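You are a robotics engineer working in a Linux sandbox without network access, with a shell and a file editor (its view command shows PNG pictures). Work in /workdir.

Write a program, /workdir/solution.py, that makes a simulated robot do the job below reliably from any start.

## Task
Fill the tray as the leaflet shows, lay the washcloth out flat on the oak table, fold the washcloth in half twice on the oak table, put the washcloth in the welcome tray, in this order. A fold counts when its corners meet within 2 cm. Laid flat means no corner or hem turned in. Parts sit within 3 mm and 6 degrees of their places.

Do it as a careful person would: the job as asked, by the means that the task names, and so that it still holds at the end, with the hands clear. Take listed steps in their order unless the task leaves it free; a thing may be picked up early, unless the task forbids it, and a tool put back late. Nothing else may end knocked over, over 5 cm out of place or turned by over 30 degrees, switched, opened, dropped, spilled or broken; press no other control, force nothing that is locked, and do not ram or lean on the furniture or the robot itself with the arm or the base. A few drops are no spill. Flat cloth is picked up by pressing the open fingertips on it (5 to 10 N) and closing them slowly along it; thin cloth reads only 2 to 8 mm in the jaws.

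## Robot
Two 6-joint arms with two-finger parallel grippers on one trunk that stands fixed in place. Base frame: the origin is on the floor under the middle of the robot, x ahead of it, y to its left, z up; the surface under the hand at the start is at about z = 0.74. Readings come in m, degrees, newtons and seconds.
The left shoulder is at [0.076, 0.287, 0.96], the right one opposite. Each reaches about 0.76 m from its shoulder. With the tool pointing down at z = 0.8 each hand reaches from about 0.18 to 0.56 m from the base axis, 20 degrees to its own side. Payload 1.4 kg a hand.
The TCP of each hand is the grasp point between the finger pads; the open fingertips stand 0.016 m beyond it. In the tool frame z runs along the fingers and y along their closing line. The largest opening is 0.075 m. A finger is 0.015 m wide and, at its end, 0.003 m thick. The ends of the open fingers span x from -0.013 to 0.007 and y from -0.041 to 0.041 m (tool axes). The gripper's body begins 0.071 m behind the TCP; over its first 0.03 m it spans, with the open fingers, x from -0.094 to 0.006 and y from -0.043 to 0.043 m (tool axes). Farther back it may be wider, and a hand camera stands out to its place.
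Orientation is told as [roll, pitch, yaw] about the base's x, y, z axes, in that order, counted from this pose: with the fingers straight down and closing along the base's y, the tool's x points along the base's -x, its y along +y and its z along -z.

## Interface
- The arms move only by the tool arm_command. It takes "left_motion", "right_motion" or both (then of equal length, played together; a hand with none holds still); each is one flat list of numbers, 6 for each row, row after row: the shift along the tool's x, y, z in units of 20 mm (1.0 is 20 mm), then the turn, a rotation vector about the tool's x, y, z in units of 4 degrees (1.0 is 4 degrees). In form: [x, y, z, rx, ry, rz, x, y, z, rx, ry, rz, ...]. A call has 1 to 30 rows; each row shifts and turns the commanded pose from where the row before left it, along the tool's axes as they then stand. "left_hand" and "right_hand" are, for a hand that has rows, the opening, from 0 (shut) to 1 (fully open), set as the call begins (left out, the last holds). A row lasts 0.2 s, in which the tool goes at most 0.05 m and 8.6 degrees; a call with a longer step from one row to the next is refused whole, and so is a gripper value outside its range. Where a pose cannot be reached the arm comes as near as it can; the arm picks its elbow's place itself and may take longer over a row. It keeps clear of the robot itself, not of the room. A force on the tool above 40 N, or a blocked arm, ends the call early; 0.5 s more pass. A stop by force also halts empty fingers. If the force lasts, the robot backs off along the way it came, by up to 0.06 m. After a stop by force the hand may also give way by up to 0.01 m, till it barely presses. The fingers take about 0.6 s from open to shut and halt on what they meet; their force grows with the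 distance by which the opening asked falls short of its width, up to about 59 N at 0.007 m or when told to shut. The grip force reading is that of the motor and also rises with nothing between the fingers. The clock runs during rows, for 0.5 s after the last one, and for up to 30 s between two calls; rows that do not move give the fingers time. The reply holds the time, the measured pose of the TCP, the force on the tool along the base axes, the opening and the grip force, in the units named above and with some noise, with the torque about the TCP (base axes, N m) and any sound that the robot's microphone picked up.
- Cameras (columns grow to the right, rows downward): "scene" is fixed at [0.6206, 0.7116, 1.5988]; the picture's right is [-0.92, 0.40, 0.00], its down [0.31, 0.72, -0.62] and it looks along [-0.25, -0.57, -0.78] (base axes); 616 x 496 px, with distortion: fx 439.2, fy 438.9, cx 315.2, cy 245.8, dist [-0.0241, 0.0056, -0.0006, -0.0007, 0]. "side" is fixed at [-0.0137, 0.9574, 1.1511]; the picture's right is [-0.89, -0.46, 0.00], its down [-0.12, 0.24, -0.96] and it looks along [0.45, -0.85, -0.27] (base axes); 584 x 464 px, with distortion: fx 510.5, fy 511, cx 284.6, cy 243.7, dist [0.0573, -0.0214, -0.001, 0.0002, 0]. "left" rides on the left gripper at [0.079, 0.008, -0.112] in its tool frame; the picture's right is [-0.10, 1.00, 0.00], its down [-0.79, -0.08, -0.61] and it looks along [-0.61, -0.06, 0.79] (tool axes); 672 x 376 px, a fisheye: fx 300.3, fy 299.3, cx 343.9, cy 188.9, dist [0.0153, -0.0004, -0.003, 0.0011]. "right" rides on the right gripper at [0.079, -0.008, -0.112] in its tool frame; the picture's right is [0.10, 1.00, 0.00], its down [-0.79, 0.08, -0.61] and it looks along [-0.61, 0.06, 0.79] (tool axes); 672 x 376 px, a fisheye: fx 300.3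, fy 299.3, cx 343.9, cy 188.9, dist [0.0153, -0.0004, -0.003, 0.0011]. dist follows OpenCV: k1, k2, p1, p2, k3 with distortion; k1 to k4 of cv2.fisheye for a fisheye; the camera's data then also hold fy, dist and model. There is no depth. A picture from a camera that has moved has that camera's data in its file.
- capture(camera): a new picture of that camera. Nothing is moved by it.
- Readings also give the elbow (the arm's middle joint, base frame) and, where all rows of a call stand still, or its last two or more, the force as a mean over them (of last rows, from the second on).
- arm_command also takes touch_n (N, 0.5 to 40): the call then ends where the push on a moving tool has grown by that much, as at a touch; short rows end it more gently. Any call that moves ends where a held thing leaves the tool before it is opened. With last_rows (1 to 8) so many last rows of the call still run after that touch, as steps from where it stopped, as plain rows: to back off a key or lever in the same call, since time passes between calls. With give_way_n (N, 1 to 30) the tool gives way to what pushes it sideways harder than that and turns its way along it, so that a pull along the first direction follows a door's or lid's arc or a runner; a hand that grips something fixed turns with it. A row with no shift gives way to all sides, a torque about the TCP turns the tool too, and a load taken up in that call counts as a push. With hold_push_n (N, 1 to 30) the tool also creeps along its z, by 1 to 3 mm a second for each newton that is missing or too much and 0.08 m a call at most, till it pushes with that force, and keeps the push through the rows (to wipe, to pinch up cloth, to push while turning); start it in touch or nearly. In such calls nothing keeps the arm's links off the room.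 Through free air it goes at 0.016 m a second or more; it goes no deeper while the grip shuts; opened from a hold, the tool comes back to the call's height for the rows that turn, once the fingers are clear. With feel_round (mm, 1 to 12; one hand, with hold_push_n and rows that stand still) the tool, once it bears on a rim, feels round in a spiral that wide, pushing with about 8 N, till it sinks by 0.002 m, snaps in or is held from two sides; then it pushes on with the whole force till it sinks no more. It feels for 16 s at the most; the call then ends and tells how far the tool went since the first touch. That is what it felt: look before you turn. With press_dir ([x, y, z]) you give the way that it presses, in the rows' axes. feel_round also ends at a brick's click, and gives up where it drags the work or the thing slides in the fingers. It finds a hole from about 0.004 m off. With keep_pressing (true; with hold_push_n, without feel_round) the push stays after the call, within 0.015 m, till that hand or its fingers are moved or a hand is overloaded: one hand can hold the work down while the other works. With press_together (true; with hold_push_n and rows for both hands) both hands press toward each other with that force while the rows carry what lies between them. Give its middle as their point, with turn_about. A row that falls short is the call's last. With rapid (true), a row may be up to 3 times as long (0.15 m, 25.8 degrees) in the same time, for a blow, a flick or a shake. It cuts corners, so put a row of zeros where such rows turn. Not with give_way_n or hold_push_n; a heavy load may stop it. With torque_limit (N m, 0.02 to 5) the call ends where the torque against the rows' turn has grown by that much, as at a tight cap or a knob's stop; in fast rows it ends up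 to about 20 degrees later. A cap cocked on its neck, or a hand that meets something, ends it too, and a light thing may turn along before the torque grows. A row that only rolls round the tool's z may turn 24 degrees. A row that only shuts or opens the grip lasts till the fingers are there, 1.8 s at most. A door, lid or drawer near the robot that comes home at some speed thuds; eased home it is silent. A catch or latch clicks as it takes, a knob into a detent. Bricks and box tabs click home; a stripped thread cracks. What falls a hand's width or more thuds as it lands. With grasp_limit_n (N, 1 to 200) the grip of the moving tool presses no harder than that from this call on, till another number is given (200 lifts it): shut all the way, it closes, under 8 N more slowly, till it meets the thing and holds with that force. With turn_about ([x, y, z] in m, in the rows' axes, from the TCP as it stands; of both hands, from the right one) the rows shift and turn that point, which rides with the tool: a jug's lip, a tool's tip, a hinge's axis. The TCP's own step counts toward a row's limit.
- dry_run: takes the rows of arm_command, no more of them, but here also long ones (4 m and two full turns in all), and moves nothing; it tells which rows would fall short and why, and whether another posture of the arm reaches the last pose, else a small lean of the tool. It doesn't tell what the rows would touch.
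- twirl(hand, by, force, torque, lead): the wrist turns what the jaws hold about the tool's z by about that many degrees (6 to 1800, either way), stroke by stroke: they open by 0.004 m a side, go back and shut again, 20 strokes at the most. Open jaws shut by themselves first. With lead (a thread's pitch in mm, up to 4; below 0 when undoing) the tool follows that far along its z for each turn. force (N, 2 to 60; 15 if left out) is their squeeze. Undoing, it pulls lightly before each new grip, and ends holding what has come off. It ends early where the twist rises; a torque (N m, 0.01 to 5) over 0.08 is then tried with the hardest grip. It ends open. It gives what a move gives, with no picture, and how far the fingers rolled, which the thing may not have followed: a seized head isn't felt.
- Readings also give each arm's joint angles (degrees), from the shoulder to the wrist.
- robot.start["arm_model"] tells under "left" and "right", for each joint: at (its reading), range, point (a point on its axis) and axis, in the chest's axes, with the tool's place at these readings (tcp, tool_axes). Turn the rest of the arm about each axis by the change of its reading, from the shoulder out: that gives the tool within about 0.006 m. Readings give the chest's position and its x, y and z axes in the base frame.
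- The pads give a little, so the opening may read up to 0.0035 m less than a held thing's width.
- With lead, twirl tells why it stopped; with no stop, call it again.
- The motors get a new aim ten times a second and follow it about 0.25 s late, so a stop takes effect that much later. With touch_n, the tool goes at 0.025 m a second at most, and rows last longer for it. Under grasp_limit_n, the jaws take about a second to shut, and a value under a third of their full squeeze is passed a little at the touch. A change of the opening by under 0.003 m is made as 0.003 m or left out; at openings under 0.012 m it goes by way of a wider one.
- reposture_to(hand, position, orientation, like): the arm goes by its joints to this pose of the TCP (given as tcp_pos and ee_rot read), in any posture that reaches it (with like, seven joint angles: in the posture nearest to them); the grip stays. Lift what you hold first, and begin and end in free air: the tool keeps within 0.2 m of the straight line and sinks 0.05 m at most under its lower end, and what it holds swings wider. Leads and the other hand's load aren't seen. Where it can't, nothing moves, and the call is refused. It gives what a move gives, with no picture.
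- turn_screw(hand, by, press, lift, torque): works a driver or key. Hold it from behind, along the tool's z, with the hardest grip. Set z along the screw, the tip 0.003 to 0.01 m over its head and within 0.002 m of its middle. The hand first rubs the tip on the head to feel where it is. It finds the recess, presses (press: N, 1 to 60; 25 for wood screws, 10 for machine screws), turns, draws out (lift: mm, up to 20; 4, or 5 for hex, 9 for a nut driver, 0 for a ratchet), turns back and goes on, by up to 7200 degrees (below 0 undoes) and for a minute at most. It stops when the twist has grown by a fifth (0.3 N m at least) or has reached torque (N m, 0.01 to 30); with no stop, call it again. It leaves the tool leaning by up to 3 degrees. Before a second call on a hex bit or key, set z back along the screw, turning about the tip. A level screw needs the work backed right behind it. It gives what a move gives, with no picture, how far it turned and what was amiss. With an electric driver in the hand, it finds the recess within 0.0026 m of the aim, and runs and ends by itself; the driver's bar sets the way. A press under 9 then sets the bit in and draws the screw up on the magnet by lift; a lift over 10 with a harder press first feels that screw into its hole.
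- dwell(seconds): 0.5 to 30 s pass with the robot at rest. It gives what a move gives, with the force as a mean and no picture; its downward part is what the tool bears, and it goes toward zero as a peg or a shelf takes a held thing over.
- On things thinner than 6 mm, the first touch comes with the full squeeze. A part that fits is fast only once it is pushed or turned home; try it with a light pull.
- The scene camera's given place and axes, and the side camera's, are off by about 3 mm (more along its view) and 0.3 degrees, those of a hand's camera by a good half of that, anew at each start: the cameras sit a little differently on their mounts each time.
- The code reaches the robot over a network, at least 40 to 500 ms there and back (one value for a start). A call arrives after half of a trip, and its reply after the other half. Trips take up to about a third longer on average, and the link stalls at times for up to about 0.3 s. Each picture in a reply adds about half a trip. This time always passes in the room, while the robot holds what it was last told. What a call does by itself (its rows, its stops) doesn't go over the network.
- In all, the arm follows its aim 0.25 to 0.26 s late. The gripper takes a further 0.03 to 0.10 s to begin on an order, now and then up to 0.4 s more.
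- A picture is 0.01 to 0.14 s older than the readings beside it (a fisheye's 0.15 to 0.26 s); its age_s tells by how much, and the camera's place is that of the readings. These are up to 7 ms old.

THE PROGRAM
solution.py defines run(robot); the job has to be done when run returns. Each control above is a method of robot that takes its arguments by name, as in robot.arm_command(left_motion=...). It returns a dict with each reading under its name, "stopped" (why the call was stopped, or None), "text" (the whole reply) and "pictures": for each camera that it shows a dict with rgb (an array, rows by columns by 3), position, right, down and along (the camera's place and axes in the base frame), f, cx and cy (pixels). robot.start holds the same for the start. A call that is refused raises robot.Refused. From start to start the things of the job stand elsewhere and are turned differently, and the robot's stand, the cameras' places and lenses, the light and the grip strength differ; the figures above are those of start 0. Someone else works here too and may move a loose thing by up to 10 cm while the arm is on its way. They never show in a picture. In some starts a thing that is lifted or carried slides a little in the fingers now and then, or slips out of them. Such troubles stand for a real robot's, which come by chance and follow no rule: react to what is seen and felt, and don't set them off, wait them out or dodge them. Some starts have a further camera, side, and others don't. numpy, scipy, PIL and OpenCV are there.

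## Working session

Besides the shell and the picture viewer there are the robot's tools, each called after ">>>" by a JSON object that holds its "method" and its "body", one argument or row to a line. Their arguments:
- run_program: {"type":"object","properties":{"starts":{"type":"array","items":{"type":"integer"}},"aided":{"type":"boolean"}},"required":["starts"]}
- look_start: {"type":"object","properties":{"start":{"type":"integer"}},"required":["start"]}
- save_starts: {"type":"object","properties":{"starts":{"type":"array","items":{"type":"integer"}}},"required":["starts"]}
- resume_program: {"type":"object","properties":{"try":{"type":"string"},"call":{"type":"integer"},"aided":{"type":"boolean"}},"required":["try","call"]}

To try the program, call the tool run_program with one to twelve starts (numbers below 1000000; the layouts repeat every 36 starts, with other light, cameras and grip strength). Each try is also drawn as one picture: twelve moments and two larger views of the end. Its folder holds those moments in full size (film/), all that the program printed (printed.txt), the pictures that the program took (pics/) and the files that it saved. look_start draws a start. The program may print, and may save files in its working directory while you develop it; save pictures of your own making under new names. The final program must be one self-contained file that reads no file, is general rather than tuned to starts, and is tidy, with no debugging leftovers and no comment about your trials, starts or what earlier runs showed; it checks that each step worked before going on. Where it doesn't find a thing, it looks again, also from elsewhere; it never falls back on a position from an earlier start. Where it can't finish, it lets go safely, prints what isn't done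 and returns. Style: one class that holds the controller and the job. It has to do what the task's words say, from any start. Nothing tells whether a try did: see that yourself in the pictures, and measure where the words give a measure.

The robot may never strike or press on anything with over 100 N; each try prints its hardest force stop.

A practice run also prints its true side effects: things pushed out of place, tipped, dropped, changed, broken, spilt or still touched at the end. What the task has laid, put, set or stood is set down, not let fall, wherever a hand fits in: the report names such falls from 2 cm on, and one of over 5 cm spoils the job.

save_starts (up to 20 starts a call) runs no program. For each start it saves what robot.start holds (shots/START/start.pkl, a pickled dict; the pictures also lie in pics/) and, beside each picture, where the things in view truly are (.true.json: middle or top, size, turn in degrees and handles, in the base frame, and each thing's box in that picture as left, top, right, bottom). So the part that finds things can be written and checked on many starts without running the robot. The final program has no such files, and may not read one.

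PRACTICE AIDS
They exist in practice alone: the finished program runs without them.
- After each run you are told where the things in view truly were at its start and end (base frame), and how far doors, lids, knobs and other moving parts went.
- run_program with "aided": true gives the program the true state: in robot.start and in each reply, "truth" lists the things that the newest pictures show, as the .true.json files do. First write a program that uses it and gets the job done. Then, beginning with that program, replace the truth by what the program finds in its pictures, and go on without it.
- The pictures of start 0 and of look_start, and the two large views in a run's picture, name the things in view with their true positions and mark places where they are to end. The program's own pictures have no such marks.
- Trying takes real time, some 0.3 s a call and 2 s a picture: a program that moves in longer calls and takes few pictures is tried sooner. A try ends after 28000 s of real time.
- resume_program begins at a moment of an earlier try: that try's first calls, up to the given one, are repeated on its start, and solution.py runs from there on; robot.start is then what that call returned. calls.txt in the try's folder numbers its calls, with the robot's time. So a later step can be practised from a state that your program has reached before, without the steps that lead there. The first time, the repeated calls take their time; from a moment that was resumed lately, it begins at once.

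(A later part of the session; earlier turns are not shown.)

```bash
cd /workdir/dev; cat src/c_sight.py src/e_reach.py
```

```text
    # ------------------------------------------------------------------ cameras

    @staticmethod
    def given_axes(picture):
        return Rotation.from_matrix(np.array([picture["right"], picture["down"], picture["along"]]).T).as_matrix()

    def camera_pose(self, hand, place, axes):
        offset, facing_axes = self.mount[hand]
        return place + axes @ offset, axes @ facing_axes

    def view_of(self, camera, picture):
        """A picture with its camera's true pose and a mask of the pixels that show the room."""
        view = dict(picture, camera=camera, place=np.array(picture["position"]), axes=self.given_axes(picture))
        view["free"] = np.ones(picture["rgb"].shape[:2], bool)
        if camera in HANDS:
            offset, facing_axes = self.mount[camera]
            tool_axes = view["axes"] @ facing_axes.T
            view["q"] = self.solve(camera, view["place"] - tool_axes @ offset, tool_axes)
            view["tool"] = self.true_pose(camera, view["q"])
            view["place"], view["axes"] = self.camera_pose(camera, *view["tool"])
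            view["free"] = self.free_pixels(camera, view.setdefault("width", self.width(camera)))
        return view

    def look(self, camera):
        return self.view_of(camera, self.robot.capture(camera=camera)["pictures"][camera])

    def free_pixels(self, hand, width):
        """Pixels of a hand's camera that lie inside its lens circle and beside its gripper."""
        lens = self.robot.start["pictures"][hand]
        view = dict(lens, place=self.mount[hand][0], axes=self.mount[hand][1])
        free = np.zeros(lens["rgb"].shape[:2], np.uint8)
        cv2.circle(free, (int(lens["cx"]), int(lens["cy"])), 322, 1, -1)
        blade = np.array([[0.007, 0.004, 0.014], [0.009, 0.008, -0.02], [0.010, 0.026, -0.06], [0.010, 0.029, -0.072],
                          [-0.07, 0.02, -0.072], [-0.07, 0, -0.07], [-0.02, 0, 0], [-0.007, 0, 0.016], [0.005, 0, 0.017]])
        for side in (-1, 1):
            outline = self.project(view, (blade + [0, width / 2, 0]) * [1, side, 1])
            cv2.fillPoly(free, [np.round(outline).astype(np.int32)], 0)
        cv2.rectangle(free, (150, 272), (550, free.shape[0]), 0, -1)
        return cv2.erode(free, np.ones((9, 9), np.uint8)) > 0

    @staticmethod
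    def project(view, points):
        """Pixels of points in the room."""
        local = (np.asarray(points, float) - view["place"]) @ view["axes"]
        x, y, z, k = local[..., 0], local[..., 1], local[..., 2], view["dist"]
        if view["model"] == "fisheye":
            r = np.hypot(x, y) + 1e-12
            angle = np.arctan2(r, z)
            a2 = angle * angle
            scale = angle * (1 + a2 * (k[0] + a2 * (k[1] + a2 * (k[2] + a2 * k[3])))) / r
            x, y = x * scale, y * scale
        else:
            x, y = x / np.maximum(z, 1e-3), y / np.maximum(z, 1e-3)
            r2 = np.minimum(x * x + y * y, 2)
            scale = 1 + r2 * (k[0] + r2 * (k[1] + r2 * k[4]))
            x, y = (x * scale + 2 * k[2] * x * y + k[3] * (r2 + 2 * x * x),
                    y * scale + k[2] * (r2 + 2 * y * y) + 2 * k[3] * x * y)
        return np.stack([view["f"] * x + view["cx"], view["fy"] * y + view["cy"]], -1)

    @staticmethod
    def rays(view, pixels):
        """Unit directions in the room of pixels."""
        flat = np.asarray(pixels, float).reshape(-1, 1, 2)
        lens = np.array([[view["f"], 0, view["cx"]], [0, view["fy"], view["cy"]], [0, 0, 1]])
        undo = cv2.fisheye.undistortPoints if view["model"] == "fisheye" else cv2.undistortPoints
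        plane = undo(flat, lens, np.array(view["dist"], float))[:, 0]
        return (unit(np.c_[plane, np.ones(len(plane))]) @ view["axes"].T).reshape(np.shape(pixels)[:-1] + (3,))

    def on_level(self, view, pixels, z):
        """Points at height z that pixels show."""
        rays = self.rays(view, pixels)
        return view["place"] + rays * ((z - view["place"][2]) / np.minimum(rays[..., 2:], -1e-3))

    @staticmethod
    def sample(image, pixels):
        """Interpolated values of an image at pixels of any shape; zero outside it."""
        shape = pixels.shape[:-1]
        flat = pixels.reshape(-1, 2).astype(np.float32)
        grid = np.resize(flat, (-(-len(flat) // 1024), 1024, 2))
        values = cv2.remap(image.astype(np.float32, copy=False), grid, None, cv2.INTER_LINEAR)
        return values.reshape((-1,) + image.shape[2:])[:len(flat)].reshape(shape + image.shape[2:])

    @staticmethod
    def clear(view, pixels):
        """Which of these pixels show the room."""
        limit = np.array(view["free"].shape[::-1]) - 1
        column, row = np.moveaxis(np.clip(np.round(pixels), 0, limit).astype(int), -1, 0)
        return view["free"][row, column] & ((pixels >= 0) & (pixels <= limit)).all(-1)

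    @staticmethod
    def level_grid(low, high, z, cell):
        """Points of a level raster; the first index runs along x, the second along y."""
        x, y = np.meshgrid(np.arange(low[0], high[0], cell), np.arange(low[1], high[1], cell), indexing="ij")
        return np.stack([x, y, np.full_like(x, z)], -1)

    def tints(self, view):
        """Per pixel: redness, blueness and brightness, as logarithms relative to the oak."""
        if "tints" not in view:
            log = np.log(cv2.GaussianBlur(view["rgb"].astype(np.float32), (0, 0), 0.7) + 6)
            tints = np.dstack([log[..., 0] - log[..., 1], log[..., 2] - log[..., 1], log[..., 1]])
            pixels = self.project(view, self.level_grid((0.25, -0.45), (0.7, 0.6), TABLE, 0.01))
            found = self.sample(tints, pixels)[self.clear(view, pixels)]
            oak = found[(abs(found[:, 0] - 0.17) < 0.17) & (abs(found[:, 1] + 0.32) < 0.2) & (found[:, 2] > 4)]
            known = self.oak.setdefault(view["camera"], [])
            if len(oak) > 100:
                known.append(np.median(oak[oak[:, 2] >= np.percentile(oak[:, 2], 40)], 0))
            view["tints"] = tints - np.median(known or [(0.17, -0.3, 5.2)], 0).astype(np.float32)
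        return view["tints"]

    # ------------------------------------------------------------------ the tray, and the arms' flaws

    def tray_points(self, local, tray=None):
        """Points of the tray's frame in the room."""
        x, y, yaw = self.tray if tray is None else tray
        return np.asarray(local, float) @ turn([0, 0, yaw]).T + [x, y, TABLE]

    def tray_local(self, points):
        """Points of the room in the tray's frame."""
        return (points - self.tray_points([0, 0, 0])) @ turn([0, 0, self.tray[2]])

    @staticmethod
    def tray_edges():
        """Points on the edges of the tray's top, their directions off the top, and which are its outline."""
        points, normals, outer = [], [], []
        for (middle, half_x, half_y), sign, step in (((0, 0.1497, 0.1046), 1, 0.006), (BAY, -1, 0.006), (RECESS, -1, 0.004)):
            for nx, ny in ((1, 0), (-1, 0), (0, 1), (0, -1)):
                run = half_y if nx else half_x
                for t in np.linspace(0.004 - run, run - 0.004, int(2 * run / step)):
                    points.append([middle + nx * half_x + abs(ny) * t, ny * half_y + abs(nx) * t, TRAY_TOP])
                    normals.append([sign * nx, sign * ny, 0])
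                    outer.append(sign > 0)
        for y, out in itertools.product(HOLE_Y, toward(np.arange(24) * 15.0)):
            points.append(HOLE_R * out + [HOLE_X, y, TRAY_TOP])
            normals.append(-out)
            outer.append(False)
        return np.array(points), np.array(normals, float), np.array(outer)

    @staticmethod
    def slopes(view, blur):
        """Gradients of brightness and of redness, relative to the local level."""
        image = cv2.GaussianBlur(view["rgb"].astype(np.float32), (0, 0), blur)
        level = cv2.GaussianBlur(image, (0, 0), 6) + 8
        slope = np.stack([cv2.Sobel(image, cv2.CV_32F, 1, 0), cv2.Sobel(image, cv2.CV_32F, 0, 1)], -2) / (8 * level[..., None, :])
        return [slope @ np.float32(mix) * view["free"][..., None] for mix in ([0.4, 0.45, 0.15], [1.3, -1.7, -0.1])]

    def edge_pixels(self, view, points, normals, tangents):
        """Pixels of edge points and the unit normals of those edges in the picture."""
        pixels = self.project(view, points)
        along = self.project(view, points + 1e-3 * tangents) - pixels
        across = unit(along[:, ::-1] * [1, -1])
        off = self.project(view, points + 1e-3 * normals) - pixels
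        return pixels, across * np.sign((off * across).sum(1))[:, None]

    @staticmethod
    def peaks(response, offsets):
        """Offset and strength of the best ridge in each column; strength 0 where it lies at an end."""
        best = (response * np.exp(-0.5 * (offsets[:, None] / offsets[-1]) ** 2)).argmax(0)
        height = response[best, np.arange(response.shape[1])]
        weight = np.clip(response - 0.6 * height, 0, None) * (abs(offsets[:, None] - offsets[best]) <= 1.5)
        inside = (best > 0) & (best < len(offsets) - 1)
        return (weight * offsets[:, None]).sum(0) / (weight.sum(0) + 1e-9), height * inside

    def fit_to_tray(self, view, search=0.0, leeway=(0.015, 0.1)):
        """The camera pose under which the tray's edges match the picture, or None.

        search is how many degrees to hunt around first; leeway is the trust in the given pose (m, rad).
        """
        local, normals, outer = self.tray_edges()
        points, normals = self.tray_points(local), normals @ turn([0, 0, self.tray[2]]).T
        tangents = np.cross(normals, UP)
        against_table = outer & (((view["place"] - points) * normals).sum(1) < 0.01)
        fit = dict(view)

        def response(slopes, pixels, across):
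            bright, red = (-(self.sample(slope, pixels) * across).sum(-1) for slope in slopes)
            return np.where(against_table, red, bright)

        if search:
            slopes, best = self.slopes(view, 2.0), -np.inf
            angles = np.radians(np.arange(-search, search + 0.1, 0.5))
            for roll in np.radians(np.arange(-(search // 3), search // 3 + 1) * 2):
                trial = dict(view, axes=view["axes"] @ turn([0, 0, roll]))
                pixels, across = self.edge_pixels(trial, points, normals, tangents)
                du, dv = ((self.project(dict(trial, axes=trial["axes"] @ turn(d)), points) - pixels) / 0.01
                          for d in ([0.01, 0, 0], [0, 0.01, 0]))
                shifted = pixels + angles[:, None, None, None] * du + angles[:, None, None] * dv
                score = np.tanh(response(slopes, shifted, across) / 0.05).sum(-1)
                if score.max() > best:
                    i, j = np.unravel_index(score.argmax(), score.shape)
                    best, fit["axes"] = score.max(), trial["axes"] @ turn([angles[i], angles[j], 0])
        slopes = self.slopes(view, 0.8)
        prior = np.diag(np.repeat(leeway, 3) ** -2.0)
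        for reach in (7, 5, 4, 3, 2.5, 2, 2):
            pixels, across = self.edge_pixels(fit, points, normals, tangents)
            offsets = np.arange(-reach, reach + 0.01, 0.25)
            miss, strength = self.peaks(response(slopes, pixels + offsets[:, None, None] * across, across), offsets)
            seen = self.clear(view, pixels)
            usable = seen & (strength > 0.025)
            effect = np.stack([((self.project(dict(fit, place=fit["place"] + d[:3], axes=turn(d[3:]) @ fit["axes"]), points)
                                 - pixels) * across).sum(1) / 1e-4 for d in np.eye(6) * 1e-4], 1)
            drift = np.r_[fit["place"] - view["place"], twist(fit["axes"] @ view["axes"].T)]
            weight = usable * 2.0
            for _ in range(6):
                information = effect.T @ (effect * weight[:, None])
                change = np.linalg.solve(information + prior, effect.T @ (weight * miss) - prior @ drift)
                rest = miss - effect @ change
                weight = 2 * usable / (1 + (4 * rest / reach) ** 2)
            fit["place"], fit["axes"] = fit["place"] + change[:3], turn(change[3:]) @ fit["axes"]
        fit["information"], fit["matched"], fit["seen"] = information, (usable & (abs(rest) < 1)).sum(), seen.sum()
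        return fit if fit["matched"] > max(70, 0.45 * fit["seen"]) else None

    def spot_tray(self, view):
        """Rough x, y and yaw of the tray from its colour and its dark holes, or None."""
        cell = 0.005
        grid = self.level_grid((0.1, -0.65), (0.85, 0.35), TABLE + TRAY_TOP, cell)
        pixels = self.project(view, grid)
        red, blue, bright = np.moveaxis(self.sample(self.tints(view), pixels), -1, 0)
        seen = self.clear(view, pixels)
        teak = (red > 0.16) & (red < 0.62) & (blue < -0.03) & (bright > -1.7)
        oak = (abs(red) < 0.1) & (abs(blue) < 0.15) & (bright > -0.6)
        x, y = np.meshgrid(np.arange(-44, 45) * cell, np.arange(-44, 45) * cell, indexing="ij")
        best = (0.3, None)
        for yaw in np.radians(np.arange(-30, 31, 3)):
            beyond = np.maximum(abs(x * np.cos(yaw) + y * np.sin(yaw)) - TRAY_HALF[0], abs(y * np.cos(yaw) - x * np.sin(yaw)) - TRAY_HALF[1])
            inside, ring = np.float32(beyond < 0), np.float32((beyond > 0.005) & (beyond < 0.035))
            score = (cv2.filter2D(np.float32(teak & seen) - np.float32(oak & seen), -1, inside / inside.sum())
                     + cv2.filter2D(np.float32(oak & seen) - np.float32(teak & seen), -1, 0.5 * ring / ring.sum()))
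            if score.max() > best[0]:
                best = score.max(), np.r_[grid.reshape(-1, 3)[score.argmax(), :2], yaw]
        return best[1]

    def learn_from(self, view, search=0.0):
        """Fit a hand's picture to the tray and keep it for the calibration."""
        fit = self.fit_to_tray(view, search)
        if fit is not None:
            spread = 4 * np.linalg.inv(fit["information"] + np.eye(6)) + np.diag([0.0005] * 3 + [0.0012] * 3) ** 2
            frame = turn([0, 0, self.tray[2]])
            self.sightings.append(dict(
                hand=view["camera"], q=view["q"], place=frame.T @ (fit["place"] - self.tray_points([0, 0, 0])),
                axes=frame.T @ fit["axes"], weight=np.linalg.cholesky(np.linalg.inv(spread)).T))
        return fit

    def calibrate(self):
        """The flaws of both arms and the tray's pose that best explain all sightings of the tray."""
        count = len(FLAW_MEAN)
        groups = {hand: {key: np.array([s[key] for s in self.sightings if s["hand"] == hand])
                         for key in ("q", "place", "axes", "weight")} for hand in HANDS}

        def residuals(x):
            parts = [x[3:]]
            for k, (hand, group) in enumerate(groups.items()):
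                if len(group["q"]):
                    flaw = FLAW_MEAN + FLAW_SPREAD * x[3 + k * count:3 + (k + 1) * count]
                    place, axes = self.camera_pose(hand, *self.true_pose(hand, group["q"], flaw))
                    seen_axes = turn([0, 0, x[2]]) @ group["axes"]
                    miss = np.c_[self.tray_points(group["place"], x[:3]) - place, twist(seen_axes @ axes.transpose(0, 2, 1))]
                    parts.append((group["weight"] @ miss[..., None]).ravel())
            return np.concatenate(parts)

        start = np.concatenate([self.tray] + [(self.flaw[hand] - FLAW_MEAN) / FLAW_SPREAD for hand in HANDS])
        scale = np.r_[0.005, 0.005, 0.01, np.ones(2 * count)]
        x = optimize.least_squares(residuals, start, x_scale=scale, loss="soft_l1", f_scale=2.5, max_nfev=12).x
        self.tray = x[:3]
        for k, hand in enumerate(HANDS):
            self.flaw[hand] = FLAW_MEAN + FLAW_SPREAD * x[3 + k * count:3 + (k + 1) * count]

    def eased(self, hand, place, axes, width=0.02, skip=("arm",)):
        """The least tilt of these tool axes with which a hand is comfortable at a place."""
        tilts = np.array([lean * toward(way) for lean in range(0, 76, 5) for way in range(0, 360, 30)])
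        options = turn(np.radians(tilts)) @ axes
        q = self.joints_for(hand, np.asarray(place, float), options)
        room = self.room(hand, q, width, skip, low=True)
        cost = size(tilts) + 4 * np.clip(10 - self.slack(hand, q), 0, None) + 15 * ramp(room, 0.015, 0.005) + 1000 * (room < 0.005)
        return options[cost.argmin()]

    def bearing(self, hand, q, force):
        """Joint aims with which the tool, held up at these readings, pushes with this force."""
        tips = [place + TIP * axes[..., 2] for place, axes, *_ in (self.chain(hand, q), self.chain(hand, q + 1e-4 * np.eye(6)))]
        return q + (tips[1] - tips[0]) @ force / 1e-4 / STIFFNESS
```

```bash
cd /workdir/dev; cat src/d_plan.py
```

```text
    # ------------------------------------------------------------------ keeping clear

    def body(self, hand, q, width):
        """Centres and radii of balls that cover the hand and the arm at these joint readings."""
        place, axes = self.true_pose(hand, q)
        shoulder, elbow, end, wrist = self.chain(hand, q)[2]
        finger = FINGER + [0, width / 2, 0]
        local = np.concatenate([finger, finger * [1, -1, 1], BALLS[:, :3]])
        points = place[..., None, :] + local @ np.swapaxes(axes, -1, -2)
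        links = np.stack([elbow + share * (end - elbow) for share in (0, 0.25, 0.5, 0.75, 1)], -2)
        return np.concatenate([points, links], -2), np.r_[np.zeros(2 * len(finger)), BALLS[:, 3], np.full(5, 0.045)]

    def ground(self, points):
        """Distance from points to the table and the tray."""
        height = points[..., 2] - TABLE
        if self.tray is None:
            return height
        local = self.tray_local(points)
        solid = np.maximum((abs(local[..., :2]) - TRAY_HALF).max(-1), height - TRAY_TOP)
        bay = np.maximum((abs(local[..., :2] - (BAY[0], 0)) - BAY[1:]).max(-1), BAY_FLOOR - height)
        return np.minimum(height, np.maximum(solid, -bay))

    def gap(self, points, skip=()):
        """Distance from points to the things that are known to stand on the table."""
        gaps = np.ones(points.shape[:-1])
        for name, thing in self.things.items():
            for x, y, radius, top in thing["posts"] * (name not in skip):
                gaps = np.minimum(gaps, np.maximum(np.hypot(points[..., 0] - x, points[..., 1] - y) - radius, points[..., 2] - top))
        return gaps

    def trunk(self, hand, q, points, other):
        """Distance from the points of an arm's body to the robot's plate and pole and to both upper arms, the other in this posture."""
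        x, y, z = np.moveaxis(points, -1, 0)
        beyond = np.stack([x, abs(y), z], -1) - PLATE
        gaps = np.minimum(size(np.clip(beyond, 0, None)) + np.minimum(beyond.max(-1), 0), np.hypot(x, y) - 0.01)
        own = self.upper_arm(hand, q, points)
        own[..., -5:] = 1
        return np.minimum(np.minimum(gaps, own), self.upper_arm(OTHER[hand], other, points) - 0.035)

    def upper_arm(self, hand, q, points):
        """Distance from points to an arm's base and upper arm."""
        shoulder, elbow = (joint[..., None, :] for joint in self.chain(hand, q)[2][:2])
        along = np.clip(((points - shoulder) * unit(elbow - shoulder)).sum(-1, keepdims=True), 0, self.arm[hand]["upper"])
        base = self.arm[hand]["base"]
        return np.minimum(size(points - shoulder - along * unit(elbow - shoulder)) - 0.035,
                          np.maximum(size(points[..., :2] - base[:2]) - 0.06, points[..., 2] - base[2] - 0.02))

    def room(self, hand, q, width=None, skip=(), low=False):
        """Free distance round an arm at these joint readings; below zero where it touches or cannot go.

        Unless low, it has to keep above everything that may stand on the table.
        """
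        points, radii = self.body(hand, q, self.width(hand) if width is None else width)
        if low:
            ground = self.ground(points)
            gaps = np.where((radii == 0) & (ground > 0), 1, ground)
        else:
            gaps = points[..., 2] - TABLE - CLUTTER
        gaps = np.minimum(gaps, self.gap(points, skip))
        gaps = np.minimum(gaps, self.backdrop + 0.25 * (points[..., 2] - TABLE) - points[..., 0])
        other = OTHER[hand]
        posture = self.rest(other) if "arm" in skip else self.joints(other)
        room = (np.minimum(gaps, self.trunk(hand, q, points, posture) - GUARD) - radii).min(-1)
        if "arm" not in skip:
            room = np.minimum(room, self.apart((points, radii), self.body(other, posture, self.width(other))) - 0.05)
        for shunned in self.shunned[hand]:
            room = np.where(abs(q - shunned)[..., :5].max(-1) < 0.1, -1, room)
        return np.minimum(room, (self.slack(hand, q) - 1.5) / 100)

    @staticmethod
    def apart(one, other):
        """Least distance between two bodies."""
        coarse = np.r_[1, 9, 16, 24, 30, 32, 36, 38:49]
        spans = size(one[0][..., coarse, None, :] - other[0][..., None, coarse, :])
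        return (spans - one[1][coarse, None] - other[1][coarse]).min((-1, -2))

    def route(self, hand, goal, step=0.04, below=0.0, skip=()):
        """A free joint track to a posture, arching over what is in the way; None if there is none."""
        start = self.solve(hand, *self.aim[hand])
        share = np.linspace(0, 1, 41)[:, None]
        arch = np.sin(np.pi * share) ** 0.7
        for rise, fold, swing in itertools.product((0, 0.12, 0.25, 0.4, 0.6), (0, -0.3, 0.3), (0, -0.4)):
            track = start + share * (goal - start) + arch * [swing, -rise, fold, 0, 0, 0]
            room = self.room(hand, track, skip=skip)
            place, axes = self.true_pose(hand, track)
            if below:
                room = np.minimum(room, place[:, 2] - below - TABLE - CLUTTER + 0.01)
            if room[-1] > -0.005 and room.min() >= min(0.02, room[0] - 0.002, room[-1] - 0.002):
                rows = np.r_[0, np.cumsum(self.strides(place, axes, step, min(7.5, 250 * step)) + 1e-6)]
                return self.resample(np.linspace(0, rows[-1], int(rows[-1]) + 2)[1:], rows, track)
        return None

    def travel(self, hand, goal, grip=None, **options):
        """Take an arm to a posture through free air; the other one makes way unless it is at work."""
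        track = self.route(hand, goal, **options)
        if track is None and OTHER[hand] not in self.busy:
            self.park(OTHER[hand])
            track = self.route(hand, goal, **options)
        if track is None:
            raise RuntimeError(f"no free way for the {hand} arm")
        if self.play({hand: track}, None if grip is None else {hand: grip}):
            raise RuntimeError(f"the {hand} arm was stopped on its way")

    def rest(self, hand):
        """The posture in which an arm is out of the way."""
        side = self.arm[hand]["side"]
        return self.solve(hand, np.array([0.25, -0.5 * side, 1.02]), facing(-45 * side, -10))

    def park(self, hand):
        if not np.allclose(self.joints(hand), self.rest(hand), atol=0.1):
            track = self.route(hand, self.rest(hand))
            if track is None or self.play({hand: track}):
                raise RuntimeError(f"the {hand} arm cannot get out of the way")

    # ------------------------------------------------------------------ choosing where to look from

    def vantage(self, hand, points, distance, slant, unlike, differ, count=2500):
        """A posture whose camera shows the points from about this far and this many degrees off the vertical.

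        unlike holds earlier views to differ from, by a chord of directions. Returns its cost, the posture and the share of the points shown.
        """
        points = np.asarray(points, float).reshape(-1, 3)
        middle, dice = points.mean(0), self.dice
        offset, facing_axes = self.mount[hand]
        lens = dict(self.robot.start["pictures"][hand], place=np.zeros(3), axes=np.eye(3))
        free = cv2.erode(np.pad(self.free_pixels(hand, JAW).astype(np.uint8), 1), np.ones((25, 25), np.uint8))[1:-1, 1:-1]
        pixels = dice.permutation(np.argwhere(free[::4, ::4]))[:count, ::-1] * 4.0
        out = heading(middle - self.arm[hand]["base"])
        tilt = facing(out, dice.uniform(-60, 25, count), dice.uniform(-35, 35, count))
        axes = tilt @ turn(dice.uniform(-2, 2, count)[:, None] * UP)
        sight = ((axes @ facing_axes) @ self.rays(lens, pixels)[..., None])[..., 0]
        far = dice.uniform(0.85, 1.5, count)
        q = self.joints_for(hand, middle - sight * (distance * far)[:, None] - axes @ offset, axes)
        cost = abs(np.degrees(np.arccos(-sight[:, 2])) - slant) / 40 + abs(np.log(far)) * 1.5
        cost += abs(q - self.joints(hand)).max(1) * 0.1
        for view in unlike:
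            cost += np.clip(1 - size(sight - unit(middle - view["place"])) / differ, 0, 1) * differ / 0.6
            if view["camera"] == hand:
                cost += 0.5 * np.clip(1 - abs(q[:, 5] - view["q"][5]), 0, 1)
        usable = self.slack(hand, q) > 4
        if not usable.any():
            return np.inf, None, 0.0
        q, cost = q[usable], cost[usable]
        place, axes = self.camera_pose(hand, *self.true_pose(hand, q))
        shown = self.sample(free, self.project(dict(lens, place=place[:, None], axes=axes), points)).mean(1)
        cost += 4 * (1 - shown)
        order = np.argsort(cost)[:300]
        line = middle + unit(place[order] - middle)[:, None] * np.arange(0.04, 0.2, 0.015)[:, None]
        blocked = self.gap(line)
        if OTHER[hand] in self.busy:
            balls, radii = self.body(OTHER[hand], self.joints(OTHER[hand]), self.width(OTHER[hand]))
            blocked = np.minimum(blocked, (size(line[..., None, :] - balls) - radii).min(-1))
        cost[order] += 1.5 * ramp(blocked.min(1), 0.015, 0)
        order = order[self.room(hand, q[order], JAW, skip=["arm"] * (OTHER[hand] not in self.busy)) > 0.02]
        order = order[np.argsort(cost[order])]
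        return (cost[order[0]], q[order[0]], shown[order[0]]) if len(order) else (np.inf, None, 0.0)

    def observe(self, hands, points, distance, slant=0.0, unlike=(), differ=0.6):
        """Take the better placed of these hands to where its camera shows the points, and look; None if neither can."""
        for _ in range(3):
            options = {hand: self.vantage(hand, points, distance, slant, unlike, differ) for hand in hands if hand not in self.busy}
            hand = min(options, key=lambda hand: options[hand][0] + 0.2 * (hand != self.last_moved))
            _, q, shown = options[hand]
            if shown < 0.3:
                break
            try:
                if OTHER[hand] not in self.busy:
                    self.park(OTHER[hand])
                self.travel(hand, q, JAW)
                return self.look(hand)
            except RuntimeError:
                self.shunned[hand].append(q)
        return None

    @staticmethod
    def patch(middle, half, z=TABLE):
        """Points that span a level square or rectangle."""
        return spot(middle, z) + np.array(list(itertools.product((-1, 0, 1), (-1, 0, 1), [0]))) * spot(np.ones(2) * half, 0)

    def find_tray(self):
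        """Rough pose of the tray, from the first pictures or else from a look round."""
        views = [self.view_of(name, picture) for name, picture in self.robot.start["pictures"].items() if name != "side"]
        views.sort(key=lambda view: view["camera"] != "scene")
        for view in views:
            self.tray = self.spot_tray(view)
            if self.tray is not None:
                return
        for hand, y in (("right", -0.25), ("left", 0.1), ("right", -0.45)):
            view = self.observe([hand], self.patch((0.45, y), 0.2), 0.45, 15)
            self.tray = view and self.spot_tray(view)
            if self.tray is not None:
                return
        raise RuntimeError("the tray is not to be seen")

    def get_bearings(self):
        """Look at the tray from many postures of each arm, to learn where it is and how the arms err."""
        self.find_tray()
        self.backdrop = self.tray[0] + 0.34
        views = []
        for hand in ("right", "left"):
            fitted = []
            for attempt in range(12):
                outline = self.tray_points([[x, y, TRAY_TOP] for x in (-0.14, 0, 0.14) for y in (-0.1, 0, 0.1)])
                view = self.observe([hand], outline, (0.3, 0.22)[attempt % 2], (20, 35, 10)[attempt % 3], fitted)
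                if view is None:
                    continue
                if not self.sightings:
                    rough = self.spot_tray(view)
                    self.tray = self.tray if rough is None else rough
                if self.learn_from(view, 3 if fitted else 7) is not None:
                    self.calibrate()
                    fitted.append(view)
                if len(fitted) == 6:
                    break
            else:
                raise RuntimeError(f"the {hand} camera cannot make out the tray")
            views += fitted
        return [self.view_of(view["camera"], view) for view in views]
```

```bash
cd /workdir/dev; cat devtools.py exp/lib.py exp/cloth.py exp/v3.py go.sh build.py; cat fs1.py t53.py
```

```text
import pickle, time, traceback, copy
NAMES = {'yellow flask': 'monoi flask', 'pink flask': 'lotion flask', 'blue flask': 'bath salts flask', 'vase': 'bud vase', 'flower': 'tiare flower', 'soap': 'guest soap', 'block': 'flower block'}
HALF = {'vase': .024, 'flower': .0335, 'soap': .012, 'block': .014}


def view_truth(H, name):
    T = H.spy.log[-1].get("truth") or {}
    if NAMES[name] in T and "welcome tray" in H.spy.truth:
        t = H.spy.truth["welcome tray"]
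        return H.tray_points((np.array(T[NAMES[name]]["centre"]) - spot(t["centre"], TABLE)) @ turn([0, 0, np.radians(t["yaw"] + 90)]))



RESUME = None


class Spy:
    """Development only: logs every call."""

    def __init__(self, robot):
        self.inner, self.start, self.log, self.calls = robot, robot.start, [], 0
        self.truth = {}
        self.note(robot.start)

    def note(self, reply):
        fresh = {t["name"] + (" top" if "top" in t else ""): t for t in reply.get("truth") or []}
        self.truth.update(fresh)
        return fresh

    def __getattr__(self, name):
        def call(**args):
            self.calls += 1
            try:
                reply = getattr(self.inner, name)(**args)
            except Exception as error:
                self.log.append(dict(n=self.calls, kind=name, args=args, error=str(error)))
                raise
            self.log.append(dict(n=self.calls, kind=name, args=args, truth=self.note(reply),
                                 reply={k: v for k, v in reply.items() if k not in ("pictures", "truth", "arm_model")}))
            return reply
        call.__name__ = name
        return self.inner.Refused if name == "Refused" else call


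class Dev(Housekeeper):
    def __init__(self, robot):
        spy = Spy(robot)
        self.spy, self.tag = spy, ""
        self.notes = open("notes.txt", "w")
        self.first_truth = robot.start.get("truth")
        super().__init__(spy)

    def say(self, *what):
        text = " ".join(np.array2string(w, precision=4, suppress_small=True, max_line_width=200) if isinstance(w, np.ndarray)
                        else f"{w:.4g}" if isinstance(w, float) else str(w) for w in what)
        print(f"[{self.spy.calls} t={self.now['t']:.0f}]", text, file=self.notes, flush=True)

    def look(self, camera):
        view = super().look(camera)
        self.spy.log[-1].update(tag=self.tag, flaw={h: f.copy() for h, f in self.flaw.items()}, width=view.get("width"),
                                tray=None if self.tray is None else np.array(self.tray), camera=camera, mind=self.mind())
        view["n"] = self.spy.calls
        return view

    def mind(self):
        return copy.deepcopy({k: v for k, v in self.__dict__.items() if k in ("things", "seated", "load", "busy", "tray", "site", "edge")})

    def take(self, plan):
        self.tag = "take " + plan["name"]
        return super().take(plan)

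    def insert(self, plan):
        self.tag = "seat " + plan["name"]
        return super().insert(plan)

    def set_down(self, plan, **k):
        self.tag = "lay " + plan["name"]
        return super().set_down(plan, **k)

    def flatten(self):
        self.tag = "flatten"
        return super().flatten()

    def fold_over(self, *a):
        self.tag = "fold1"
        return super().fold_over(*a)

    def fold_across(self, *a):
        self.tag = "fold2"
        return super().fold_across(*a)

    def true_offset(self, name):
        """truth: centre of a part from its seat, mm, and tilt"""
        T = self.spy.truth
        if NAMES[name] not in T: return None
        t = T["welcome tray"]
        c = (np.array(T[NAMES[name]]["centre"]) - spot(t["centre"], TABLE)) @ turn([0, 0, np.radians(t["yaw"] + 90)])
        return np.r_[(c - PARTS[name]["seat"] - HALF.get(name, .039) * UP) * 1000, T[NAMES[name]]["tilt"]].round()

    def sink(self, hand, depth):
        before = self.true_offset(self.load["name"]) if self.load and self.tag[:4] == "seat" else None
        super().sink(hand, depth)
        if before is not None: self.say("   true", before, "->", self.true_offset(self.load["name"]))

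    def search(self, name):
        self.tag = "search " + name
        self.say("search", name)
        return super().search(name)

    def track(self, view, name, *a):
        was = self.things[name]["place"]
        ok = super().track(view, name, *a)
        t = view_truth(self, name)
        self.say("  track", name, ok, ((self.things[name]["place"] - was) * 1000).round(1), "err", None if t is None else ((self.things[name]["place"] + self.things[name]["axes"][:, 2] * HALF.get(name, 0.039) - t) * 1000).round(1))
        return ok

    def check_load(self, *views):
        was = dict(self.load)
        super().check_load(*views)
        self.say("  load", len(views), ((self.load["place"] - was["place"]) * 1000).round(1), np.degrees(twist(self.load["axes"] @ was["axes"].T)).round(1), "w", self.width(was["hand"]) * 1000)

    def play(self, tracks, grip=None, **options):
        mind, first = self.mind(), len(self.spy.log)
        result = super().play(tracks, grip, **options)
        self.spy.log[first].update(mind=mind)
        self.spy.log[-1].update(tag=self.tag, aim=dict(self.aim), pose={h: self.pose(h) for h in HANDS})
        return result

    def own(self, p):
        T = [t for t in self.first_truth if t["name"] == "welcome tray" and "top" in t][0]["top"]
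        return self.tray_points(np.array(p, float) - [T[0] + 0.047, T[1], TABLE])

    def corners(self, camera="scene"):
        self.look(camera)
        return self.own(self.spy.truth["washcloth"]["own_corners"])

    def report(self, what, outline=None, *more):
        C = self.corners()
        if outline is not None:
            self.spy.log[-1].update(outline=outline, cloth_views=[v["n"] for v in self.cloth_views])
        self.spy.log[-1].update(report=what, corners=C)
        self.say(what, *more, "open", self.spy.truth["washcloth"]["lies_open"], "area", "" if outline is None else enclosed(outline) / CLOTH ** 2,
                 ((C - [0, 0, TABLE]) * 1000).round().astype(int).tolist())

    def state(self, hand, what=""):
        p, R = self.pose(hand)
        self.say(what, hand, "pos", p, "aim-read", (self.aim[hand][0] - self.reading(hand)[0]) * 1000, "F", np.array(self.now[hand + "_ft_force"]),
                 "w", self.width(hand) * 1000, "gf", self.now[hand + "_grip_force"], self.now["stopped"])

    def dump(self):
        state = {k: v for k, v in self.__dict__.items() if k not in ("robot", "spy", "notes", "now")}
        pickle.dump(dict(log=self.spy.log, state=state, start={k: v for k, v in self.spy.start.items()}), open("log.pkl", "wb"))
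        print("cpu", round(time.process_time()), "MB", __import__("resource").getrusage(0).ru_maxrss // 1024, "t", self.now["t"], "calls", self.spy.calls)

    def restore(self, run, call):
        old = pickle.load(open(f"/workdir/runs/{run}/log.pkl", "rb"))
        self.spy.start = old["start"]
        self.spy.truth = {}
        for key in ("arm", "mount", "flaw", "tray", "sightings", "first_truth", "oak", "backdrop"):
            if key in old["state"]:
                setattr(self, key, old["state"][key])
        self.__dict__.update([e for e in old["log"] if e["n"] <= call + 1 and "mind" in e][-1]["mind"] if "oak" in old["state"] else {})
        self.aim = dict([e for e in old["log"] if e["n"] <= call and "aim" in e][-1]["aim"])
        self.spy.log = [dict(e, kind="old " + e["kind"]) for e in old["log"] if e["n"] <= call]


def run(robot):
    if RESUME:
        first, now = pickle.load(open(f"/workdir/runs/{RESUME[0]}/log.pkl", "rb"))["start"], robot.start

        class Shim:
            start = first

            def __getattr__(self, name):
                return getattr(robot, name)
        keeper = Dev(Shim())
        keeper.now = now
        keeper.restore(*RESUME)
        keeper.spy.calls = RESUME[1]
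    else:
        keeper = Dev(robot)
    try:
        experiment(keeper)
    except Exception:
        print("\n".join(l for l in traceback.format_exc().splitlines() if not l.startswith("    "))[-500:])
    finally:
        keeper.dump()
def spread_of(H):
    C = H.corners()[:, :2]
    return (np.sort(size(C[:, None] - C)[np.triu_indices(4, 1)]) * 1000).round().astype(int)
def experiment(H):
    H.tag = "cal"
    H.patience = 6
    views = H.get_bearings()
    H.find_site(views)
    del views
    H.say("edge", H.edge, H.edge - H.tray[0], H.site)
    H.fold_twice()
    print("folded", spread_of(H)[-1], "t", round(H.now["t"]), end=" ")
    H.tag = "stow"
    H.stow()
    print("stowed", spread_of(H)[-1], end=" ")
def tip(H, h):
    p, R = H.pose(h); return p + TIP * R[:, 2]

mm = lambda v: (np.array(v) * 1000).round().astype(int)

def stack(H, what, T=None):
    K = H.corners()[H.order]
    print(what, *mm((K[:3] - K[3])[:, :2]), "z", mm(K[:, 2] - TABLE), "max", mm(size(K[:, None, :2] - K[:, :2]).max()), "at", mm(K[3, :2]),
          "open", H.spy.truth["washcloth"]["lies_open"], "w", mm(H.width("left")), mm(H.width("right")))

def experiment(H):
    if FIRST:
        H.tag = "fold1"
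        C = H.corners(); a = np.arctan2(*(C - C.mean(0))[:, [1, 0]].T); H.order = np.argsort((a - np.pi / 2) % (2 * np.pi))
        H.fold_over(np.array([spot(c, TABLE + .004) for c in C[H.order]]))
        outline = H.see_cloth(H.patch((0.43, H.site[1]), (0.1, 0.17)), 0.008)
        K = H.corners()[H.order]; print("fold1", mm(K[0] - K[3]), mm(K[1] - K[2]))
        H.tag = "fold2"
        H.fold_across(outline)
        print("fold2 done at call", H.spy.calls, H.order)
    else:
        H.order = ORDER
    outline = H.see_cloth(H.patch((0.43, H.site[1] + 0.07), 0.1), 0.012)
    stack(H, "folded"); H.report("fold2", outline)
    H.tag = "stow"
    trial(H, outline, *VARIANT)
    outline = H.see_cloth(H.patch(H.tray_points([BAY[0], 0, 0]), 0.11), 0.018)
    b = H.box(outline); stack(H, "stowed"); H.report("stowed", outline)
    print("box", mm(H.tray_local(b[0])[:2] - (BAY[0], 0)), round(heading(b[1])), mm(b[3:]) * 2, round(enclosed(outline) / b[3] / b[4] / 4, 2))

def trial(H, outline, inner, outer, roll, force, height, hand="left"):
    middle, ahead, left, depth, length = H.box(outline)
    wide = inner + outer
    point = middle + (length - (inner - outer) / 2) * left + 0.015 * UP
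    grip = next(g for g in H.pinches(hand, point, heading(left), wide) if abs(g["yaw"]) < 90)
    grip["tool"] = turn(-np.radians(roll) * ahead) @ grip["tool"]
    beyond = H.hem(H.hover({hand: grip}, wide)[hand], point + (inner - outer) / 2 * left, left, 0.02)
    point = grip["point"] = point + beyond * left
    H.pinch({hand: grip}, height, force)
    stack(H, "held")
    bay = H.tray_points([BAY[0], 0, BAY_FLOOR])
    frame, square = turn([0, 0, H.tray[2]]), facing(np.degrees(H.tray[2]), -5)
    up = [spot(point + y * left, TABLE + z) for y, z in ((-0.01, 0.05), (-0.04, 0.1), (-0.09, 0.15), (-0.14, 0.2))]
    H.haul({hand: [H.by_tips(hand, s, grip["tool"]) for s in up]}, 0.02)
    stack(H, "up")
    H.haul({hand: [H.by_tips(hand, bay + frame @ [0, -0.09, 0.19], square)]}, 0.015, rest=4)
    stack(H, "above")
    down = [(bay + frame @ [0, y, z], r) for y, z, r in ((-0.08, 0.14, 0), (-0.03, 0.105, 8), (0.02, 0.065, 16), (0.045, 0.035, 25), (0.05, 0.015, 25))]
    H.haul({hand: [H.by_tips(hand, s, turn(-np.radians(r) * frame[:, 0]) @ square) for s, r in down]}, 0.015)
    stack(H, "in")
    H.let_go([hand], 0.05, 0.01 * frame[:, 1] + 0.03 * UP)

edge_trial = trial

def trial(H, outline, inner, outer, height, legs, hand="right", sweep=(0, 0)):
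    middle, ahead, left, depth, length = H.box(outline)
    wide = inner + outer
    point = middle - (length - (inner - outer) / 2) * left + 0.012 * UP
    grip = next(g for g in H.pinches(hand, point, heading(left), wide) if abs(g["yaw"]) < 90)
    beyond = H.hem(H.hover({hand: grip}, wide)[hand], point - (inner - outer) / 2 * left, -left, 0.02)
    point = grip["point"] = point - beyond * left
    H.pinch({hand: grip}, height)
    stack(H, "held")
    bay = H.tray_points([BAY[0], 0, BAY_FLOOR])
    frame = turn([0, 0, H.tray[2]])
    first = (point - bay) @ frame
    print("from", mm(first), grip["yaw"], np.degrees(np.arcsin(grip["tool"][2, 0])))
    for leg in legs:
        H.haul({hand: [H.by_tips(hand, bay + frame @ [s * first[0] + x, y + sy * first[1], z], turn(np.radians(yaw + np.degrees(H.tray[2]) - grip["yaw"]) * UP) @ grip["tool"] @ turn([np.radians(roll), 0, 0])) for s, x, sy, y, z, yaw, roll in leg]}, 0.015)
        stack(H, f"leg {np.degrees(np.arcsin(H.pose(hand)[1][2, :2])).round()}")
    H.let_go([hand], 0.06, frame @ [0, *sweep])
#!/bin/bash
# go.sh EXP RUN CALL "python assignments"
cd /workdir/dev; python3 build.py $1; printf '\nRESUME = ("%s", %s)\n%s\n' "$2" "$3" "$4" >> /workdir/solution.py
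import glob,sys
src=''.join(open(f).read() for f in sorted(glob.glob('/workdir/dev/src/*.py')))
open('/workdir/dev/job.py','w').write(src)
if len(sys.argv)>1:
    if sys.argv[1]!='final': src+='\n\n'+open('/workdir/dev/devtools.py').read()+'\n\n'+open('/workdir/dev/exp/lib.py').read()+'\n\n'+open('/workdir/dev/exp/'+sys.argv[1]+'.py').read()
    open('/workdir/solution.py','w').write(src)
    compile(src,'solution.py','exec')
import sys
from common import *
import job as jb
rows={'left':[],'right':[]}
f=lambda v:'%3.0f %3.0f'%tuple(v[:2]); g=lambda v:'%3.0f %3.0f %2.0f'%tuple(v)
print('       pinch tip-corner | held corner-tip w | found-true | over tip-bottom z roll | over corner-tip | final corner-tip | bottom moved | miss')
for d in sorted(sum([glob.glob(f'/workdir/runs/{a}_*') for a in sys.argv[1].split(',')],[])):
    if not os.path.exists(d+'/log.pkl'): continue
    R=Run(os.path.basename(d)); H=R.H; L=R.log
    reps=[e for e in L if 'report' in e]
    def tip(n,h):
        e=[e for e in L if e['n']<n and 'pose' in e][-1]; p,Rr=e['pose'][h]; return p+.016*Rr[:,2],Rr,e['reply'][h+'_gripper_width']
    for k,e in enumerate(reps):
        if e['tag']=='fold1' and e['report']=='pinched' and k+2<len(reps) and reps[k+1]['report']=='over':
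            F=reps[k-1]['corners']; a=np.arctan2(*(F-F.mean(0))[:,[1,0]].T); o=np.argsort((a-np.pi/2)%(2*np.pi))
            F=F[o]; ah=jb.unit(jb.spot(F[2]+F[3]-F[0]-F[1],0)); M=np.array([ah,np.cross(jb.UP,ah),jb.UP])*1000
            P,O,E=(reps[k+i]['corners'][o] for i in range(3))
            founds=[x['found'] for x in L if e['n']<x['n']<reps[k+1]['n'] and 'found' in x]
            for h,n,fa,fo in (('left',0,3,founds[0]),('right',1,2,founds[1])):
                t0=tip(e['n']-1,h)[0]; t1,_,w=tip(e['n'],h); t2,R2,w2=tip(reps[k+1]['n'],h)
                r=[M@(t0-F[n]),M@(P[n]-t1),M@(fo-O[fa]) if fo is not None else np.full(3,np.nan),M@(t2-O[fa]),M@(O[n]-t2),M@(E[n]-t2),M@(E[fa]-O[fa]),M@(E[n]-E[fa])]
                rows[h].append((R.name.split('start')[1],r,w*1000,np.degrees(np.arcsin(-R2[0,2]))))
for h in rows:
    for n,r,w,ro in rows[h]: print(h[0],f'{n:>3}',g(r[0]),'|',g(r[1]),'%.1f'%w,'|',f(r[2]),'|',g(r[3]),'%3.0f'%ro,'|',g(r[4]),'|',f(r[5]),'|',f(r[6]),'|',g(r[7]))
    A=np.array([r for _,r,_,_ in rows[h]])
    for nm,fn in (('mean',np.nanmean),('sd',np.nanstd)): print(nm,' | '.join(f(x) for x in fn(A,0)))
import sys
from common import *
import job as jb
rows=[]
for d in sorted(glob.glob(f'/workdir/runs/034_*')+glob.glob(f'/workdir/runs/024_*')):
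    R=Run(os.path.basename(d)); H=R.H; L=R.log
    reps=[e for e in L if 'report' in e]
    for k,e in enumerate(reps):
        if e['tag']=='fold1' and e['report']=='pinched' and k+2<len(reps) and reps[k+2]['report']=='fold1':
            F=reps[k-1]['corners']; a=np.arctan2(*(F-F.mean(0))[:,[1,0]].T); o=np.argsort((a-np.pi/2)%(2*np.pi))
            f=reps[k+2]; E=f['corners'][o]; left=jb.unit(jb.spot(E[3]-E[2],0)); ah=np.cross(left,jb.UP)
            vs=[R.view(n) for n in f['cloth_views']]
            for n,fa,s in ((0,3,1),(1,2,-1)):
                p=jb.spot(E[fa]-.148*ah-s*.03*left,.74+.009)
                out=[]
                for v in vs:
                    b=H.hem(v,p,-ah,.025)
                    sl=(v['place']-p)@ah/(v['place']-p)[2]
                    if b is not None: out.append((abs(sl),b,sl))
                if out:
                    _,b,sl=min(out); m=((E[n]-E[fa])@ah*.9+.1*(E[1-n]-E[5-fa])@ah)*1000
                    if abs(m)<35: rows.append((148+b*1000,sl,m,(E[n]-E[fa])@left*1000*s,d[-12:-8]))
A=np.array([r[:4] for r in rows])
for cols in ([0],[0,1],[0,1,3]):
    X=np.c_[np.ones(len(A)),A[:,cols]-np.array([145,0,0,0])[cols]]; c=np.linalg.lstsq(X,A[:,2],rcond=None)[0]; print(c,'sd',(A[:,2]-X@c).std(),'of',A[:,2].std(),len(A))
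print(np.round(A[np.argsort(A[:,2])][:,:3],1).tolist())
```

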